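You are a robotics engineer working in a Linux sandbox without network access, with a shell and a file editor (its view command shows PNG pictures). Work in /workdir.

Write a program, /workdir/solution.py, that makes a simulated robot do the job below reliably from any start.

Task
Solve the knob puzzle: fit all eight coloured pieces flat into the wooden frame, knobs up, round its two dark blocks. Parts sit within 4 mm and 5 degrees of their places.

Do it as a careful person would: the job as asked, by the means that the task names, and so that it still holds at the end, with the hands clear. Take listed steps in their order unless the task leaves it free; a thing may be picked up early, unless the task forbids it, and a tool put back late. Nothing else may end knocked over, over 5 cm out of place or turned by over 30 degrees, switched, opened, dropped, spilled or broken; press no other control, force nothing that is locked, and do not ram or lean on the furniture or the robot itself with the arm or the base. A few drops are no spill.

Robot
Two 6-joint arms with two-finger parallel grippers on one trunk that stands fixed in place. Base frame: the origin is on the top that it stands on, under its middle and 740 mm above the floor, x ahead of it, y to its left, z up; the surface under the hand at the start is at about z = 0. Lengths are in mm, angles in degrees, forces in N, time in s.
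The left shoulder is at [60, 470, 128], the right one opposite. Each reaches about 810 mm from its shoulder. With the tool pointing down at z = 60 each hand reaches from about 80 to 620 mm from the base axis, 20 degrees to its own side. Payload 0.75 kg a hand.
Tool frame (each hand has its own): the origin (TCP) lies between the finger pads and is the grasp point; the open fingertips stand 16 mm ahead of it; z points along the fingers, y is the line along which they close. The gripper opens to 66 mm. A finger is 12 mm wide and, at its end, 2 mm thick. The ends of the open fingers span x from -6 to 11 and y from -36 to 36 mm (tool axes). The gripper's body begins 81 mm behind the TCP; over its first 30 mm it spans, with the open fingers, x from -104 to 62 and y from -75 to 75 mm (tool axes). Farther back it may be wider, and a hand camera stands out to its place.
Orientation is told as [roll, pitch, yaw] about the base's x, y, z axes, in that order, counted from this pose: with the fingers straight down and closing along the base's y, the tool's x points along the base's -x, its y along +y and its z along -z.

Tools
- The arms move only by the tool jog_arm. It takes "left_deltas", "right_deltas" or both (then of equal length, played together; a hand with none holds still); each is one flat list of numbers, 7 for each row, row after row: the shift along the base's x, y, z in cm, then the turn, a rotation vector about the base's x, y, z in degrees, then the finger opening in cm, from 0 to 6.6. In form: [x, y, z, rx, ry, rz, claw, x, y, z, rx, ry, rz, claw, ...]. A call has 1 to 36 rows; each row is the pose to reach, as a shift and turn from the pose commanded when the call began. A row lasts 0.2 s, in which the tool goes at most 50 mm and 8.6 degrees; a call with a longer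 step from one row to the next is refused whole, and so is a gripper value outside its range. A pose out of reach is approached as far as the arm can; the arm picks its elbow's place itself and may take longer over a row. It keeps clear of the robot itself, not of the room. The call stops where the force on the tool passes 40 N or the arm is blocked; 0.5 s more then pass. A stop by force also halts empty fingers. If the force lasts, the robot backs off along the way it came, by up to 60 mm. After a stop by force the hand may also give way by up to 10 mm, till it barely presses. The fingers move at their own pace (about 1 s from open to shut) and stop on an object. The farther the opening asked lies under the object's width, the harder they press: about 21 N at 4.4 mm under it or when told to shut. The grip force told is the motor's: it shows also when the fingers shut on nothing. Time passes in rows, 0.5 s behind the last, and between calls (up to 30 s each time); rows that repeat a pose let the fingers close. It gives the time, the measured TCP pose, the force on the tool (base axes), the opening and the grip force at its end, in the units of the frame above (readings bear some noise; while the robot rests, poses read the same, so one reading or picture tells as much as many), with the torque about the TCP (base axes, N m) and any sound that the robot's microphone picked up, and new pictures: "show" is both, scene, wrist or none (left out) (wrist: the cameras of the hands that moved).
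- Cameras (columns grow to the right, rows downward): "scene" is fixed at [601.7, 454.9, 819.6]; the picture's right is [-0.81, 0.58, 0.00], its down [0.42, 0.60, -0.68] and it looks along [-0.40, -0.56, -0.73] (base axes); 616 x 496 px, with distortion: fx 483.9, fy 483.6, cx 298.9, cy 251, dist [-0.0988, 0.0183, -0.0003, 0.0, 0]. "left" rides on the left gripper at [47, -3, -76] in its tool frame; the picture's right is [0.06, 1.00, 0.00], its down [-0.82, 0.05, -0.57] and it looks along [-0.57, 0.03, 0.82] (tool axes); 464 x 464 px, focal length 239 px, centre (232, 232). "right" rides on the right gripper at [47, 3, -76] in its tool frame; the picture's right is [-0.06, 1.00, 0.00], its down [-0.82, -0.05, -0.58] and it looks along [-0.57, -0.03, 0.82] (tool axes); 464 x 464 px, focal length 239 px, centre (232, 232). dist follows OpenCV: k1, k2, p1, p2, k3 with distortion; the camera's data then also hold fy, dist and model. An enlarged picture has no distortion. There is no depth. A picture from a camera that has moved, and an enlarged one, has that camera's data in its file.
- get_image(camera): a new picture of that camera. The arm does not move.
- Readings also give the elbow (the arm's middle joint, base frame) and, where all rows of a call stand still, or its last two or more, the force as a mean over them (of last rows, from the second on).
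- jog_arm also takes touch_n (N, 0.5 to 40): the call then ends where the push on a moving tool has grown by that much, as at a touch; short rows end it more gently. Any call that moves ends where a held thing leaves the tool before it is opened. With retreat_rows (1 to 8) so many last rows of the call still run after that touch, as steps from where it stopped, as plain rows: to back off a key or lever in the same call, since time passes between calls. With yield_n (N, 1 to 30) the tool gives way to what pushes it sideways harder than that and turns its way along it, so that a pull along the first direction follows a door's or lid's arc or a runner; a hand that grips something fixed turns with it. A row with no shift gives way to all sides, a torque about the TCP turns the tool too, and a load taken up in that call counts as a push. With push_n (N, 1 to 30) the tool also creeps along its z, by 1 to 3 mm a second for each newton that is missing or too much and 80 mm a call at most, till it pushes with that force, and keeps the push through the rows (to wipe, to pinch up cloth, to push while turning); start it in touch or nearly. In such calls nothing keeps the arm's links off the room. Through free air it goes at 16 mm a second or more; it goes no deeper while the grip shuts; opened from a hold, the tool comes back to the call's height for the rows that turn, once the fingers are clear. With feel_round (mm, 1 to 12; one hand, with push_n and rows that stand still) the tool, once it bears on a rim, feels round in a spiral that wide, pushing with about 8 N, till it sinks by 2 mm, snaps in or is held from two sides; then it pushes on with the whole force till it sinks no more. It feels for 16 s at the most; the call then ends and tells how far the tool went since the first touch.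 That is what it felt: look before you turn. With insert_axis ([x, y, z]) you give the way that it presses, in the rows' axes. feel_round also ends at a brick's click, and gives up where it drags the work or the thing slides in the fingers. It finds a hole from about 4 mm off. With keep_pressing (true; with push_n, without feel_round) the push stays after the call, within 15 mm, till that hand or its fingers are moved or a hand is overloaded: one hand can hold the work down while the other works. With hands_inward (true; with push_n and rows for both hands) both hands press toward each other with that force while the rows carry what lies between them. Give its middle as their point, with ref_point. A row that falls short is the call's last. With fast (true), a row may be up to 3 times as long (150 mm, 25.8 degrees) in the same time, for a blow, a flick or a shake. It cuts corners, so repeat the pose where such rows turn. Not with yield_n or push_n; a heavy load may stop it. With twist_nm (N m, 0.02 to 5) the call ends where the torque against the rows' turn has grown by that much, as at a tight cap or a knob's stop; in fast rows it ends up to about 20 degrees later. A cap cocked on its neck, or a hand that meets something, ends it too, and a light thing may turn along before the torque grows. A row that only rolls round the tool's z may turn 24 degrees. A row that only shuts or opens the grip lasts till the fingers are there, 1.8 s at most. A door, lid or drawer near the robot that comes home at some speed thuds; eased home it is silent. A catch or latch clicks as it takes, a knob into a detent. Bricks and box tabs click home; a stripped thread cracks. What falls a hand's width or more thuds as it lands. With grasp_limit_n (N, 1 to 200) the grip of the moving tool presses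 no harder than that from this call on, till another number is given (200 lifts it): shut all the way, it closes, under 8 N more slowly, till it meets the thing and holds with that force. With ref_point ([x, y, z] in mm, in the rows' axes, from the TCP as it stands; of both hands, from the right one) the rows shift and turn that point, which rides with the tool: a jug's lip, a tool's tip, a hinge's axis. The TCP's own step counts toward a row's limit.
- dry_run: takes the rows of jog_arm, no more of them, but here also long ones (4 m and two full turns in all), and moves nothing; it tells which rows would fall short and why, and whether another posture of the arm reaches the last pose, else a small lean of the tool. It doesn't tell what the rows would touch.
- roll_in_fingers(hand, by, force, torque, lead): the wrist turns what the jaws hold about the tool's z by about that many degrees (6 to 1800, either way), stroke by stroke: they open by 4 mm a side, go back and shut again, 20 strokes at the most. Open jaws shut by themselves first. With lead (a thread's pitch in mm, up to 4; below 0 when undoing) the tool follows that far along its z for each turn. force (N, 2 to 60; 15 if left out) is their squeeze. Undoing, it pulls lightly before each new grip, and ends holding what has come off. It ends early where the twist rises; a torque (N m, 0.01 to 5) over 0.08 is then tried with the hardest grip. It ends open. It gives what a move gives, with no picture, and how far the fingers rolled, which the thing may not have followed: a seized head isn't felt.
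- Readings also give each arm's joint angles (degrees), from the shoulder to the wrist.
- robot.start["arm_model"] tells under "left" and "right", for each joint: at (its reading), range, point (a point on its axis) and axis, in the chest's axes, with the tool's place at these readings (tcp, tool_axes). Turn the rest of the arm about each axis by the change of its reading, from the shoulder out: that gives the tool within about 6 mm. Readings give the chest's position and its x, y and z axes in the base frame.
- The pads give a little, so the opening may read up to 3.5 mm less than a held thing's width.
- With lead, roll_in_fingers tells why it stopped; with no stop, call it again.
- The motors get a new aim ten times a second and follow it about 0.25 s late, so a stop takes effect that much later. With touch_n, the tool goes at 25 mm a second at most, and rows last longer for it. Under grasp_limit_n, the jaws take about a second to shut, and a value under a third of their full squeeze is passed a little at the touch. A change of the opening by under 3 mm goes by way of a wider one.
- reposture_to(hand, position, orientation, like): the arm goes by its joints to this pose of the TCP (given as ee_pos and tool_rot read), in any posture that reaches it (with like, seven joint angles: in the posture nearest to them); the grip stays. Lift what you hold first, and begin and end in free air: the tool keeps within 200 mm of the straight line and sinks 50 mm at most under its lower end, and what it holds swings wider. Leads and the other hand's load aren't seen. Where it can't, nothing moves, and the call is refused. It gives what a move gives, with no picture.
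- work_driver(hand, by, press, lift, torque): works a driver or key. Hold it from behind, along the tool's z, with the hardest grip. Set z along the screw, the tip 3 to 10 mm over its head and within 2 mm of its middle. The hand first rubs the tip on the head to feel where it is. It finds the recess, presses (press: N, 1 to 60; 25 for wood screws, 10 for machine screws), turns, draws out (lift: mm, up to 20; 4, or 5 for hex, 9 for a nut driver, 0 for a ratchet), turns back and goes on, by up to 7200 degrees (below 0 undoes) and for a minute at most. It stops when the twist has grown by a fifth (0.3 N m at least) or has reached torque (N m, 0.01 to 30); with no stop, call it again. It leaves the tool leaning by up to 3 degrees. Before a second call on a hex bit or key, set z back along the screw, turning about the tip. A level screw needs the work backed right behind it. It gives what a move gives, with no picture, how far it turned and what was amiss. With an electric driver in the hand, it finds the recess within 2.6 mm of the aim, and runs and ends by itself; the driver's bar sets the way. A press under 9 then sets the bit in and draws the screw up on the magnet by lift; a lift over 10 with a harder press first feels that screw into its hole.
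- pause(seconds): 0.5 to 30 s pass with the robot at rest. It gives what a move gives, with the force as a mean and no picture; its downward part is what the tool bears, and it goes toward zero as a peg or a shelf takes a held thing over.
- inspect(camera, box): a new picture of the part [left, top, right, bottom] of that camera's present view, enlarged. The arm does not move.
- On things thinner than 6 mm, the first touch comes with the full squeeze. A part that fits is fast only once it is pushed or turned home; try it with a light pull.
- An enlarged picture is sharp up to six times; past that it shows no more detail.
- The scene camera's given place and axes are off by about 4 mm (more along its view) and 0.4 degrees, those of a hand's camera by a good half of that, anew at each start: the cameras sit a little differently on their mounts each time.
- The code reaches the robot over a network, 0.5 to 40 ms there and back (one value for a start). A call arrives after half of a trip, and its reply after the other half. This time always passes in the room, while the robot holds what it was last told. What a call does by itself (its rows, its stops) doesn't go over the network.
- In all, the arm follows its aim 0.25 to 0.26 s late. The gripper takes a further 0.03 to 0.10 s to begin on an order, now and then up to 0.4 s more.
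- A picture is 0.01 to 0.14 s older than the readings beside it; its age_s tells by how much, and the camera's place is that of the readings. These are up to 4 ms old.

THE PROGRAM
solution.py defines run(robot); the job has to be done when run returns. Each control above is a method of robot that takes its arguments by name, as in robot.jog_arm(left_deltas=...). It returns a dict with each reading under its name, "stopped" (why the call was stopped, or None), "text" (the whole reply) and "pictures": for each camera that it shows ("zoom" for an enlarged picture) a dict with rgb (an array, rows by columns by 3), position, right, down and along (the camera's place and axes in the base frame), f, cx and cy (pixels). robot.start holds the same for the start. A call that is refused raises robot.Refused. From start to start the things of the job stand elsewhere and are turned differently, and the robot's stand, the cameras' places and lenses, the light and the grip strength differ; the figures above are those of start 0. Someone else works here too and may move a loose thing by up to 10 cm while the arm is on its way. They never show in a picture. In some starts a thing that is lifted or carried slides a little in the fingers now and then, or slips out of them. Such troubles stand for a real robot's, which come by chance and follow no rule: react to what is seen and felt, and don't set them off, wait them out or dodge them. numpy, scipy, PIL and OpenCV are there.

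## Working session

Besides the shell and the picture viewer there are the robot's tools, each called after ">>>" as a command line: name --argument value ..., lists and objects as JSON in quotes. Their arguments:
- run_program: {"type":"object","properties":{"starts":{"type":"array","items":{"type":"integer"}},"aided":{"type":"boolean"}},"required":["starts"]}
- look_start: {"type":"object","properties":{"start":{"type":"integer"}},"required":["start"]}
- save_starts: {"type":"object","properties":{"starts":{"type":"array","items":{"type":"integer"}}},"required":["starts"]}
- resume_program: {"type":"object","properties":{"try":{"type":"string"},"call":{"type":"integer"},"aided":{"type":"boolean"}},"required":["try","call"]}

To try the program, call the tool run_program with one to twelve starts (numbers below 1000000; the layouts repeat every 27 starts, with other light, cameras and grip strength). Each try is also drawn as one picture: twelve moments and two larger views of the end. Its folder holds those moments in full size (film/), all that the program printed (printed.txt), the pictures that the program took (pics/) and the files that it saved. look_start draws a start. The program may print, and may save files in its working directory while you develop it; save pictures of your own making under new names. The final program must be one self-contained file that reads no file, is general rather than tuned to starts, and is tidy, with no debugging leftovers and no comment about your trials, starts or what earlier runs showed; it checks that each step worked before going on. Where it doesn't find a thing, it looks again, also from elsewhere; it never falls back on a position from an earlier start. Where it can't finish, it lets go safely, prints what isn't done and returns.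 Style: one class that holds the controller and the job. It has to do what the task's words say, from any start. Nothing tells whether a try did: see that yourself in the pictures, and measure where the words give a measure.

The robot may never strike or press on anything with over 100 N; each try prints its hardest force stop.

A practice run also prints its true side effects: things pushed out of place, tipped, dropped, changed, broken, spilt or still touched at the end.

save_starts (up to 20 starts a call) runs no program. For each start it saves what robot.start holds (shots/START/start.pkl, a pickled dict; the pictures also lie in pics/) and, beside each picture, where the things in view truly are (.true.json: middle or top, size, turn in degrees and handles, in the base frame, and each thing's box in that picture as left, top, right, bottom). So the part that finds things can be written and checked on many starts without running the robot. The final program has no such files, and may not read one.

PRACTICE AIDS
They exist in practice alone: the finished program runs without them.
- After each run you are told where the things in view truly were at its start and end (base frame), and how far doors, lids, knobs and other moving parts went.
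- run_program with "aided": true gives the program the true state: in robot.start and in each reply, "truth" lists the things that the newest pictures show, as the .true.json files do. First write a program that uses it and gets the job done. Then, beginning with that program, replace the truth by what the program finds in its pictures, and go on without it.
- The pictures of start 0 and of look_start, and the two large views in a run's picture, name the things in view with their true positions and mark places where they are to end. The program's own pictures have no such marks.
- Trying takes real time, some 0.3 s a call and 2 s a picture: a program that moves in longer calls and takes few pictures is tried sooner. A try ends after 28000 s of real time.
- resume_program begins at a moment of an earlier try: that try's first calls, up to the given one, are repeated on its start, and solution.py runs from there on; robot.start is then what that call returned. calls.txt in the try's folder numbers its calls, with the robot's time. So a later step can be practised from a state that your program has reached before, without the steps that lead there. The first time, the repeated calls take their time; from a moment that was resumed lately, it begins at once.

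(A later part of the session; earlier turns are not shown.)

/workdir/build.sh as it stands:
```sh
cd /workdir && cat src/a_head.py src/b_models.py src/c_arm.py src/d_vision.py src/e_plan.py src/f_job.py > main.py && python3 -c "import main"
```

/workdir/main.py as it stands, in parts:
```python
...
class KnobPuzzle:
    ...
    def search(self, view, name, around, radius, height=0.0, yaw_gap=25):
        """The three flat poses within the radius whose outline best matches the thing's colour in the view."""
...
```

```bash
cd /workdir && grep -v "SAYS stops so far\|fit frame_view\|   seat " runs/021_start24/dev.txt | grep -n "SABOTAGE drop" ; grep -v "stops so far\|fit frame_view\|   seat \|fit sight\|settle\|locate" runs/021_start24/dev.txt | awk '/SABOTAGE drop/{f=1} f' | cut -c1-210 | head -90
```

```text
135: 353 SABOTAGE drop blue
 353 SABOTAGE drop blue
 360 TROUBLE RuntimeError("the blue piece's knob is not between the fingers")
 390     UNSEATED blue [-2.8 -0.4 -0.0 y0.9 t0.0] sh0.05 n9 sc0 aside3.4 free [-5.7 0.4 -0.8 y-1.7 t4.0] up-0.1 10.14 TRUE[ 401.7 -190.9   78. ] z10 t90
 390     UNSEATED purple [0.0 0.0 0.0 y0.0 t0.0] sh0.00 n0 sc0 aside0.0 free [0.0 0.0 -0.0 y0.0 t0.0] up-0.0 0.00 TRUE[ 310.3 -518.1  166. ] z0 t0
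 390 OVERVIEW [390.5 -200.0 -0.7 y-90.2 t0.0] [ 3.  -0.5 -0. ] 2.2 [ 46.7   1.8 -75.5] {0: 758, 1: 588} seated 3 bias [0.0, -0.02, 0.18, 0.01, -0.07, 0.08] drag [ 0.1 -0.3  0.6  0.1 -0.4  0.5]
 458 PLAN orange right 120 lean 0 True 0.7 cpu3
 466     pick orange [527.0 -345.6 1.5 y-3.1 t0.3] sh0.99 n79 sc74 near 1.06 t1.8 TRUE[ 526.4 -346.    -4. ] z0 t0
 469     pick orange [527.2 -345.9 1.4 y-3.1 t0.3] sh0.99 n77 sc71 near 1.02 t1.7 TRUE[ 526.4 -346.    -4. ] z0 t0
 474     check_grip orange [527.5 -345.7 1.6 y-2.8 t0.3] sh0.92 n59 sc50 near 1.00 t5.2 TRUE[ 526.4 -346.    -4. ] z0 t0
 480     check_grip orange [441.1 -179.8 57.8 y-90.1 t0.2] sh0.97 n62 sc57 near 1.02 t1.6 TRUE[ 439. -178.  -90.] z57 t0
 483     check_grip orange [440.0 -181.2 50.0 y-89.7 t0.0] sh0.97 n62 sc56 near 1.02 t0.8 TRUE[ 438. -180.  -90.] z50 t0
 487     check_grip orange [432.8 -185.7 36.4 y-82.5 t20.7] sh0.65 n43 sc26 FREE 4.24 t20.7 TRUE[ 438.8 -179.9  -81. ] z25 t28
 494   LOWER orange (-0.0 0.6 12.2 F3) (0.3 -0.2 9.6 F1) (-0.1 0.2 7.7 F4) (-0.4 1.4 7.4 F5) (0.6 2.8 5.8 F4)
 496     check_grip orange [440.6 -184.9 15.4 y-86.7 t5.4] sh0.33 n23 sc7 FREE 3.91 t5.4 TRUE[ 444.9 -179.9  -84. ] z9 t43
 496 TROUBLE RuntimeError('the orange piece is not seen in the fingers')
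 506 SPOT [508.9 -352.0 0.0 y3.2 t0.0] cpu4
 510     check_grip orange [510.2 -352.6 55.6 y5.7 t0.4] sh0.11 n7 sc1 near 2.78 t12.4 TRUE[ 506.5 -348.3   10. ] z49 t43
 510 TROUBLE in recover RuntimeError('the orange piece is not seen in the fingers')
 530   LOWER orange (-0.3 -0.0 -3.0 F-1) (0.8 0.2 -4.8 F0) (-0.5 -0.2 -9.7 F-1) (0.6 -0.0 -13.2 F-1) (-0.8 -0.5 -14.5 F-1) (-1.1 0.2 -19.3 F-0) (-0.2 -0.5 -19.7 F0) (-0.0 -0.3 -22.5 F-0) (1.1 -0.2 -24.9 F-0) (0
 561     UNSEATED blue [0.5 -0.2 -0.0 y-0.2 t0.0] sh0.03 n4 sc0 aside0.7 free [-3.0 -2.5 -1.1 y0.9 t1.0] up-0.4 11.85 TRUE[ 378.4 -189.4   26. ] z-13 t123
 561     UNSEATED purple [0.0 0.0 0.0 y0.0 t0.0] sh0.00 n0 sc0 aside0.0 free [0.0 0.0 0.0 y0.0 t0.0] up0.0 0.00 TRUE[ 310.3 -518.1  166. ] z0 t0
 561 OVERVIEW [390.6 -200.4 -0.5 y-90.1 t0.0] [ 2.9 -0.4 -0. ] 2.2 [ 46.7   1.8 -75.5] {0: 758, 1: 588} seated 3 bias [-0.03, 0.13, -0.01, -0.01, -0.07, -0.01] drag [ 0.1 -0.   0.7  0.1  0.3  1. ]
 612 PLAN blue right 240 lean 0 True 0.6 cpu3
 618 TROUBLE RuntimeError('the blue piece is not where it was')
 646     UNSEATED blue [-0.2 -0.5 -0.0 y0.1 t0.0] sh0.03 n4 sc0 aside0.5 free [-3.2 -2.4 -0.9 y1.2 t1.0] up-0.2 8.10 TRUE[ 378.4 -189.4   26. ] z-13 t123
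 646     UNSEATED purple [0.0 0.0 0.0 y0.0 t0.0] sh0.00 n0 sc0 aside0.0 free [0.0 0.0 0.0 y0.0 t0.0] up0.0 0.00 TRUE[ 310.3 -518.1  166. ] z0 t0
 646 OVERVIEW [391.0 -200.7 -0.2 y-90.1 t0.0] [ 2.9 -0.5 -0. ] 2.2 [ 46.7   1.8 -75.5] {0: 758, 1: 588} seated 3 bias [-0.01, 0.0, 0.12, 0.04, -0.11, -0.03] drag [ 0.3 -0.1  0.5 -0.1  0.1  0.5]
 697 PLAN blue right 120 lean 0 True 0.8 cpu3
 702 TROUBLE RuntimeError('the blue piece is not where it was')
 729     UNSEATED blue [-0.5 -0.8 -0.0 y0.3 t0.0] sh0.03 n4 sc0 aside1.0 free [-0.5 -2.5 -1.0 y0.6 t0.5] up-0.7 7.07 TRUE[ 378.4 -189.4   26. ] z-13 t123
 729     UNSEATED purple [0.0 0.0 0.0 y0.0 t0.0] sh0.00 n0 sc0 aside0.0 free [0.0 0.0 -0.0 y0.0 t0.0] up-0.0 0.00 TRUE[ 310.3 -518.1  166. ] z0 t0
 729 OVERVIEW [391.0 -200.4 -0.6 y-90.2 t0.0] [ 2.9 -0.4 -0. ] 2.2 [ 46.7   1.8 -75.5] {0: 758, 1: 588} seated 3 bias [-0.04, 0.07, 0.06, -0.01, -0.03, 0.02] drag [ 0.2 -0.2  0.4 -0.7  0.1  0.2]
 780 PLAN blue right 72 lean 0 True 0.8 cpu2
 785 TROUBLE RuntimeError('the blue piece is not where it was')
 812     UNSEATED blue [0.6 -0.3 -0.0 y-0.2 t0.0] sh0.03 n4 sc0 aside0.8 free [0.6 -2.3 -1.5 y-0.1 t0.2] up-1.4 6.14 TRUE[ 378.4 -189.4   26. ] z-13 t123
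 812     UNSEATED purple [0.0 0.0 0.0 y-0.0 t0.0] sh0.00 n0 sc0 aside0.0 free [0.0 0.0 0.0 y-0.0 t0.0] up0.0 0.00 TRUE[ 310.3 -518.1  166. ] z0 t0
 812 OVERVIEW [390.9 -200.2 -0.2 y-90.2 t0.0] [ 2.9 -0.4 -0. ] 2.2 [ 46.7   1.8 -75.5] {0: 758, 1: 588} seated 3 bias [-0.02, -0.09, 0.22, -0.0, -0.12, 0.02] drag [ 0.2 -0.3  0.1 -0.7  0.8  0.3]
 863 PLAN purple right 288 lean 20 True 3.7 cpu2
 871     pick purple [314.7 -518.4 4.2 y167.2 t0.6] sh1.00 n75 sc72 near 1.00 t0.8 TRUE[ 310.3 -518.1  166. ] z0 t0
 874     pick purple [314.7 -518.6 4.5 y167.2 t0.4] sh1.00 n60 sc58 near 1.03 t1.1 TRUE[ 310.3 -518.1  166. ] z0 t0
 878     check_grip purple [316.6 -518.4 4.6 y168.6 t0.5] sh1.00 n33 sc32 near 1.00 t0.7 TRUE[ 312.5 -518.   167. ] z0 t1
 884     check_grip purple [420.7 -140.6 56.8 y-90.5 t0.2] sh1.00 n33 sc30 near 1.06 t0.1 TRUE[ 419.2 -142.2  -91. ] z55 t1
 887     check_grip purple [418.5 -138.6 51.1 y-89.2 t0.1] sh1.00 n33 sc32 near 0.98 t0.4 TRUE[ 417. -140.  -90.] z49 t0
 890     check_grip purple [419.2 -138.6 30.0 y-88.9 t0.1] sh0.94 n32 sc28 near 0.98 t0.4 TRUE[ 418. -140.  -90.] z28 t0
 898   LOWER purple (0.3 -1.2 11.6 F-1) (-0.7 -0.0 10.8 F0) (-1.6 0.8 8.1 F2) (-1.0 0.6 8.1 F1)
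 900     check_grip purple [417.5 -134.2 19.3 y-89.0 t0.3] sh0.91 n31 sc27 near 1.02 t0.1 TRUE[ 416. -136.  -90.] z18 t0
 900 SABOTAGE mid purple [-3.3 -2.3 0.0 y0.6 t0.0] aside 4.6 up 8.3 TRUE[ 416. -136.  -90.] z18 t0
 917     UNSEATED blue [-0.8 0.6 -0.0 y0.2 t0.0] sh0.02 n3 sc0 aside1.1 free [-2.1 -3.9 0.8 y0.4 t2.0] up2.4 16.62 TRUE[ 378.4 -189.4   26. ] z-13 t123
 917     UNSEATED purple [-3.1 -2.2 0.0 y0.5 t0.0] sh0.65 n117 sc74 aside4.0 free [-3.7 -1.9 5.7 y0.4 t6.7] up5.8 2.25 TRUE[ 417. -139.  -90.] z10 t13
 917 OVERVIEW [390.2 -200.4 0.8 y-90.1 t0.0] [ 3.  -0.9 -0. ] 2.2 [ 46.7   1.8 -75.5] {0: 758, 1: 588} seated 3 bias [0.01, 0.19, -0.13, 0.01, -0.03, 0.05] drag [ 0.3 -0.2  0.4 -0.   1.3 -0.1]
 984 PLAN purple right 108 lean 0 True 0.7 cpu2
 992     pick purple [419.1 -136.2 14.8 y-89.3 t10.0] sh1.00 n95 sc90 FREE 1.69 t10.0 TRUE[ 417. -139.  -90.] z10 t13
 995     pick purple [417.3 -135.9 14.3 y-89.1 t12.2] sh1.00 n87 sc84 near 1.01 t12.6 TRUE[ 417. -139.  -90.] z10 t13
1000     check_grip purple [416.9 -135.9 14.5 y-89.4 t12.2] sh1.00 n62 sc58 near 0.99 t9.8 TRUE[ 416. -139.  -90.] z11 t11
1006     check_grip purple [420.4 -141.3 58.1 y-90.4 t0.4] sh0.97 n60 sc51 near 1.10 t0.5 TRUE[ 418. -140.  -90.] z57 t2
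1009     check_grip purple [420.0 -141.1 48.2 y-89.8 t0.2] sh1.00 n61 sc57 near 0.98 t0.4 TRUE[ 418. -140.  -90.] z47 t1
1012     check_grip purple [420.4 -140.0 30.8 y-89.8 t0.2] sh0.98 n60 sc55 near 1.00 t1.8 TRUE[ 419. -139.  -90.] z30 t1
1012   SIGHT [-0.8 0.2 21.2 y-0.1 t0.2] aside 0.9 up 21.3 TRUE[ 419. -139.  -90.] z30 t1
1020   LOWER purple (0.7 -0.0 12.2 F-1) (0.1 -0.2 9.0 F-0) (-0.1 -0.1 4.2 F-1) (-0.3 0.1 4.2 F-0) (-0.4 -0.2 2.2 F1) (-0.4 0.4 1.0 F0)
1022     check_grip purple [420.7 -140.2 10.0 y-89.7 t0.5] sh1.00 n61 sc57 near 1.04 t1.6 TRUE[ 419. -139.  -90.] z10 t0
1022   SIGHT [-0.6 0.9 0.1 y-0.2 t0.5] aside 1.2 up 0.3 TRUE[ 419. -139.  -90.] z10 t0
1039     UNSEATED blue [-0.6 -0.3 -0.0 y0.3 t0.0] sh0.03 n4 sc0 aside0.8 free [-4.8 -0.4 -0.6 y-0.4 t3.1] up0.2 6.22 TRUE[ 378.4 -189.4   26. ] z-13 t123
1039 OVERVIEW [392.0 -199.6 -0.5 y-90.2 t0.0] [ 2.9 -0.8 -0. ] 2.2 [ 46.7   1.8 -75.5] {0: 758, 1: 588} seated 4 bias [0.03, -0.08, -0.01, 0.02, 0.02, 0.13] drag [ 0.3 -0.1  0.2 -0.1  0.3  0.2]
1106 PLAN green right 252 lean 0 True 1.2 cpu4
1115     pick green [261.7 11.7 -0.7 y19.0 t2.2] sh0.99 n73 sc70 near 1.02 t1.2 TRUE[258.7  11.8  19. ] z0 t0
1118     pick green [261.5 11.5 -1.4 y19.0 t0.1] sh0.98 n64 sc60 near 1.02 t1.1 TRUE[258.7  11.8  19. ] z0 t0
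1123     check_grip green [261.7 11.3 -1.6 y18.7 t0.2] sh1.00 n56 sc54 near 1.01 t1.7 TRUE[258.6  11.6  18. ] z0 t0
1130     check_grip green [342.8 -179.5 60.0 y-90.0 t0.1] sh0.84 n48 sc39 near 1.27 t2.8 TRUE[ 338.8 -178.8  -91. ] z60 t0
1133     check_grip green [342.5 -180.4 52.4 y-89.8 t0.2] sh0.91 n52 sc45 near 1.19 t2.6 TRUE[ 338.8 -178.8  -91. ] z52 t0
1137     check_grip green [340.5 -180.5 30.3 y-89.6 t0.5] sh1.00 n57 sc50 near 0.97 t1.8 TRUE[ 336.8 -178.8  -91. ] z30 t0
1143   LOWER green (-0.5 -0.1 12.2 F0) (-0.8 0.7 11.7 F1) (-0.8 0.6 10.9 F4)
1145     check_grip green [348.7 -174.2 21.6 y-86.3 t0.1] sh0.93 n53 sc45 near 1.08 t0.8 TRUE[ 345.4 -173.3  -88. ] z21 t1
1145 SABOTAGE big green [-4.9 6.3 0.0 y2.1 t0.0] aside 10.6 up 11.3 TRUE[ 345.4 -173.3  -88. ] z21 t1
1161     UNSEATED blue [0.7 0.3 -0.0 y0.0 t0.0] sh0.02 n4 sc0 aside0.8 free [-0.6 -1.8 0.5 y-0.9 t0.9] up1.1 2.01 TRUE[ 389.1 -193.4   16. ] z-2 t114
1161     UNSEATED green [-0.0 0.6 -0.0 y0.1 t0.0] sh0.27 n36 sc9 aside0.6 free [-0.0 5.3 1.7 y2.4 t4.7] up5.4 3.53 TRUE[ 344.7 -173.7  -86. ] z15 t8
1161 OVERVIEW [390.4 -200.8 0.8 y-90.0 t0.0] [ 2.9 -0.9 -0. ] 2.2 [ 46.7   1.8 -75.5] {0: 758, 1: 588} seated 4 bias [-0.03, 0.03, 0.03, 0.07, 0.0, -0.11] drag [ 0.5 -0.1  0.3 -0.1  0.4  0.2]
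1228 PLAN green right 348 lean 0 True 0.7 cpu3
1237     pick green [349.2 -173.0 17.8 y-85.8 t7.8] sh0.99 n89 sc85 near 1.01 t7.9 TRUE[ 344.7 -173.7  -86. ] z15 t8
1240     pick green [349.0 -172.8 18.0 y-85.7 t7.7] sh1.00 n89 sc86 near 1.00 t7.7 TRUE[ 344.7 -173.7  -86. ] z15 t8
1244     check_grip green [350.2 -172.8 18.4 y-83.2 t7.9] sh1.00 n66 sc61 near 1.06 t7.1 TRUE[ 346.1 -174.   -84. ] z15 t8
1250     check_grip green [339.3 -181.0 57.4 y-89.4 t0.3] sh0.99 n66 sc61 near 1.06 t2.1 TRUE[ 337. -180.  -90.] z57 t0
1253     check_grip green [341.6 -180.8 49.5 y-89.3 t0.2] sh0.99 n66 sc62 near 1.02 t1.7 TRUE[ 339. -180.  -90.] z49 t1
1256     check_grip green [341.4 -179.1 29.1 y-89.3 t0.4] sh1.00 n67 sc64 near 1.01 t1.4 TRUE[ 339. -179.  -90.] z28 t1
1256   SIGHT [-1.0 0.6 18.8 y-0.0 t0.4] aside 1.2 up 19.1 TRUE[ 339. -179.  -90.] z28 t1
1267   LOWER green (0.0 0.1 11.7 F0) (-0.1 -0.3 9.0 F-1) (-0.3 0.2 8.2 F-0) (-0.1 0.5 6.2 F1) (0.9 0.6 3.6 F1) (1.4 0.4 2.3 F3)
1269     check_grip green [341.5 -179.4 12.7 y-88.5 t4.9] sh1.00 n64 sc63 FREE 2.07 t4.9 TRUE[ 339. -180.  -90.] z10 t4
1269   SIGHT [-1.1 1.0 2.4 y0.6 t4.8] aside 1.7 up 5.8 TRUE[ 339. -180.  -90.] z10 t4
1272     check_grip green [341.8 -179.6 29.8 y-88.1 t4.9] sh1.00 n67 sc62 near 1.02 t5.7 TRUE[ 339.2 -180.2  -89. ] z27 t4
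1272   SIGHT [-0.9 1.1 19.4 y1.2 t4.9] aside 1.8 up 22.9 TRUE[ 339.2 -180.2  -89. ] z27 t4
1281   LOWER green (0.3 -1.0 11.2 F-1) (0.2 -0.3 7.8 F-2) (-0.3 0.4 6.7 F-1) (0.3 1.1 4.7 F0) (1.4 0.9 2.6 F1) (1.3 0.9 2.5 F5)
```

```bash
cd /workdir
grep -v "stops so far\|fit frame_view\|   seat \|fit sight\|settle\|locate" runs/021_start24/dev.txt | awk '$1>=1283' | grep "TROUBLE\|OVERVIEW\|PLAN\|SAYS\|SABOT" | cut -c1-150 | head -40
```

```text
1300 OVERVIEW [390.0 -199.4 0.3 y-90.4 t0.0] [ 3.4 -0.6 -0. ] 2.2 [ 46.7   1.8 -75.5] {0: 758, 1: 588} seated 5 bias [0.05, -0.09, 0.13, 0.03, -0.07, 
1368 PLAN white right 228 lean 20 True 2.5 cpu4
1430 TROUBLE RuntimeError('the right arm was stopped: stopped in row 3 (right hand): the force on the tool passed its limit at 40 N (the readings are 
1478 OVERVIEW [468.5 -168.1 0.1 y-100.1 t0.0] [ 2.1  0.6 -0. ] 2.2 [ 46.7   1.8 -75.5] {0: 758, 1: 588} seated 5 bias [-0.02, -0.47, 0.07, -0.0, -0.08
1526 PLAN orange right 288 lean 10 True 1.9 cpu2
1602 TROUBLE RuntimeError('the orange piece does not go in')
1650 OVERVIEW [468.8 -166.6 -0.1 y-100.2 t0.0] [ 2.5  0.3 -0. ] 2.2 [ 46.7   1.8 -75.5] {0: 758, 1: 588} seated 5 bias [-0.03, 0.12, -0.1, 0.01, 0.01,
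1717 PLAN white right 348 lean 0 True 1.6 cpu3
1794 TROUBLE RuntimeError('the right arm was stopped: stopped in row 4 (right hand): the force on the tool passed its limit at 40 N (the readings are 
1806 TROUBLE in recover RuntimeError('the white piece is not seen in the fingers')
1818 TROUBLE in recover RuntimeError('the right arm was stopped: stopped in row 3 (right hand): the force on the tool passed its limit at 46 N (the re
1848 OVERVIEW [339.3 -59.3 -1.2 y-70.9 t0.0] [ 2.7 -1.  -0. ] 2.2 [ 46.7   1.8 -75.5] {0: 758, 1: 588} seated 3 bias [-0.1, -0.51, 0.2, -0.03, -0.09, 
1915 PLAN green right 36 lean 0 True 0.8 cpu3
1921 PLAN green right 36 lean 0 True 0.8 cpu3
1927 TROUBLE RuntimeError('the green piece is not where it was')
1955 OVERVIEW [338.9 -60.0 -1.1 y-70.9 t0.0] [ 2.6 -0.8 -0. ] 2.2 [ 46.7   1.8 -75.5] {0: 758, 1: 588} seated 3 bias [-0.01, -0.29, 0.15, -0.02, -0.07
2036 PLAN purple right 348 lean 10 True 1.9 cpu2
2094 OVERVIEW [338.0 -59.0 -1.6 y-71.0 t0.0] [ 3.1 -0.8 -0. ] 2.2 [ 46.7   1.8 -75.5] {0: 758, 1: 588} seated 4 bias [0.0, -0.27, 0.15, 0.04, -0.04, -
2095 PLAN blue right 348 lean 0 True 1.0 cpu3
2100 TROUBLE RuntimeError('the blue piece is not where it was')
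2126 OVERVIEW [338.6 -59.9 -1.3 y-70.9 t0.0] [ 2.7 -0.7 -0. ] 2.2 [ 46.7   1.8 -75.5] {0: 758, 1: 588} seated 4 bias [-0.05, 0.11, 0.07, -0.02, -0.1, 
2164 PLAN orange right 348 lean 10 True 1.7 cpu2
2227 TROUBLE RuntimeError('the orange piece does not go in')
2279 OVERVIEW [337.8 -59.6 -1.5 y-71.1 t0.0] [ 2.9 -0.7 -0. ] 2.2 [ 46.7   1.8 -75.5] {0: 758, 1: 588} seated 4 bias [-0.06, -0.05, 0.16, 0.02, -0.08,
2312 PLAN blue right 288 lean 0 True 1.1 cpu3
2318 TROUBLE RuntimeError('the blue piece is not where it was')
2344 OVERVIEW [338.8 -60.3 -1.2 y-70.9 t0.0] [ 2.7 -0.6 -0. ] 2.2 [ 46.7   1.8 -75.5] {0: 758, 1: 588} seated 4 bias [-0.06, -0.15, 0.18, -0.03, -0.11
2425 PLAN white right 156 lean 0 True 0.7 cpu2
2504 TROUBLE RuntimeError('the white piece does not go in')
2523 TROUBLE in recover RuntimeError('the right arm was stopped: stopped in row 3 (right hand): the force on the tool passed its limit at 42 N (the re
2554 OVERVIEW [336.4 -64.4 -1.3 y-70.0 t0.0] [ 2.9 -0.5 -0. ] 2.2 [ 46.7   1.8 -75.5] {0: 758, 1: 588} seated 4 bias [-0.04, -0.53, 0.01, -0.0, -0.06,
2563 PLAN green right 192 lean 0 True 0.8 cpu3
2569 PLAN green right 192 lean 0 True 0.8 cpu3
2589 TROUBLE RuntimeError("the green piece's knob is not between the fingers")
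2617 OVERVIEW [336.6 -64.3 -1.6 y-70.0 t0.0] [ 2.9 -0.6 -0. ] 2.2 [ 46.7   1.8 -75.5] {0: 758, 1: 588} seated 4 bias [-0.01, -0.34, 0.26, 0.01, -0.14,
2626 PLAN green right 144 lean 0 True 0.9 cpu3
2631 TROUBLE RuntimeError('the green piece is not where it was')
2656 OVERVIEW [336.3 -64.3 -1.4 y-70.1 t0.0] [ 3.  -0.6 -0. ] 2.2 [ 46.7   1.8 -75.5] {0: 758, 1: 588} seated 4 bias [-0.03, 0.37, -0.25, 0.0, 0.08, 0
2657 PLAN green right 96 lean 0 True 1.8 cpu3
2665 TROUBLE RuntimeError('the green piece was lost from sight')
```

View /workdir/runs/021_start24/film.png

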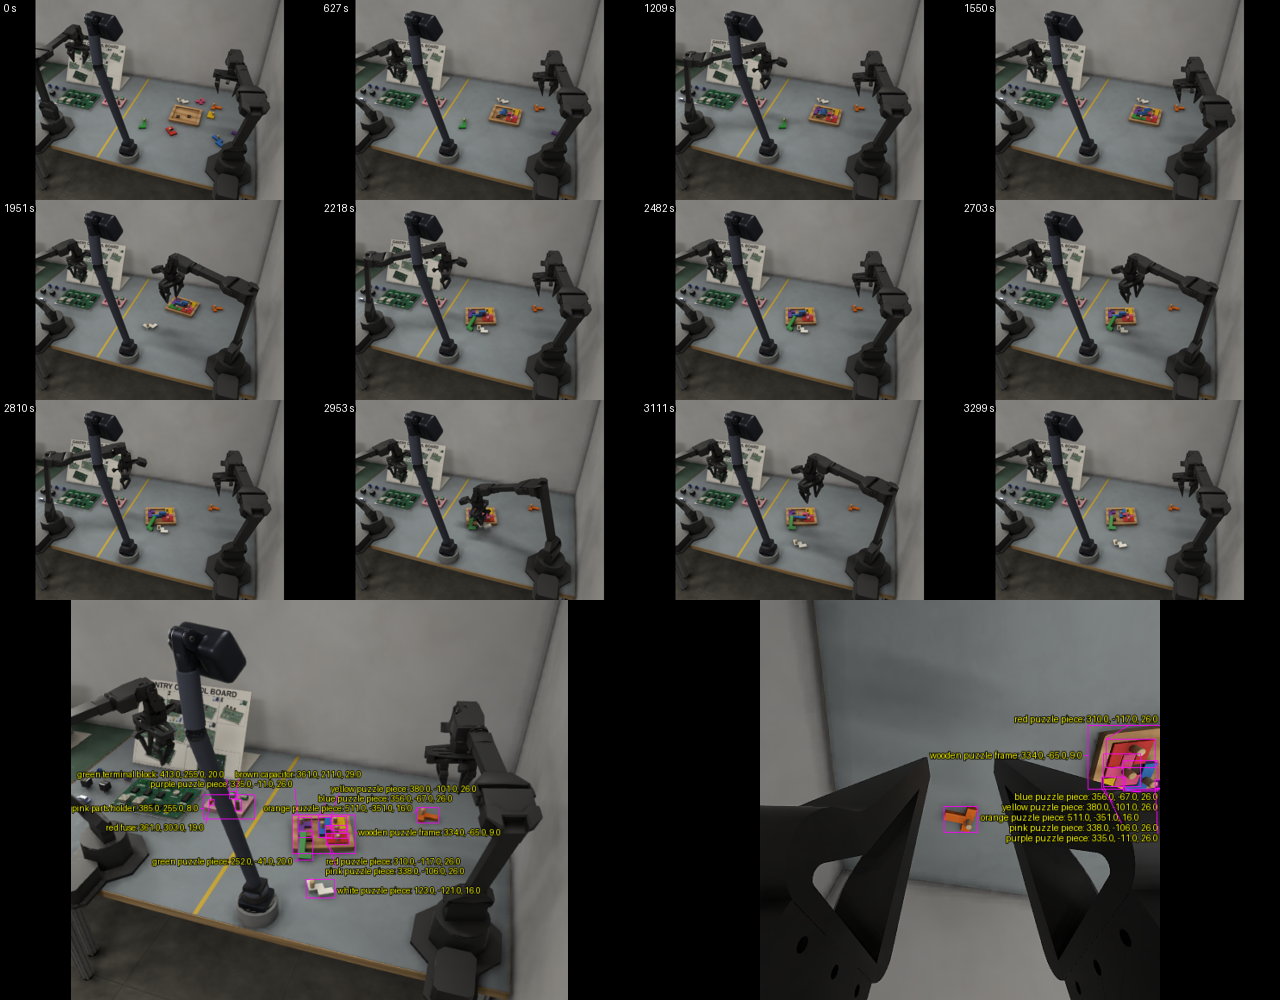

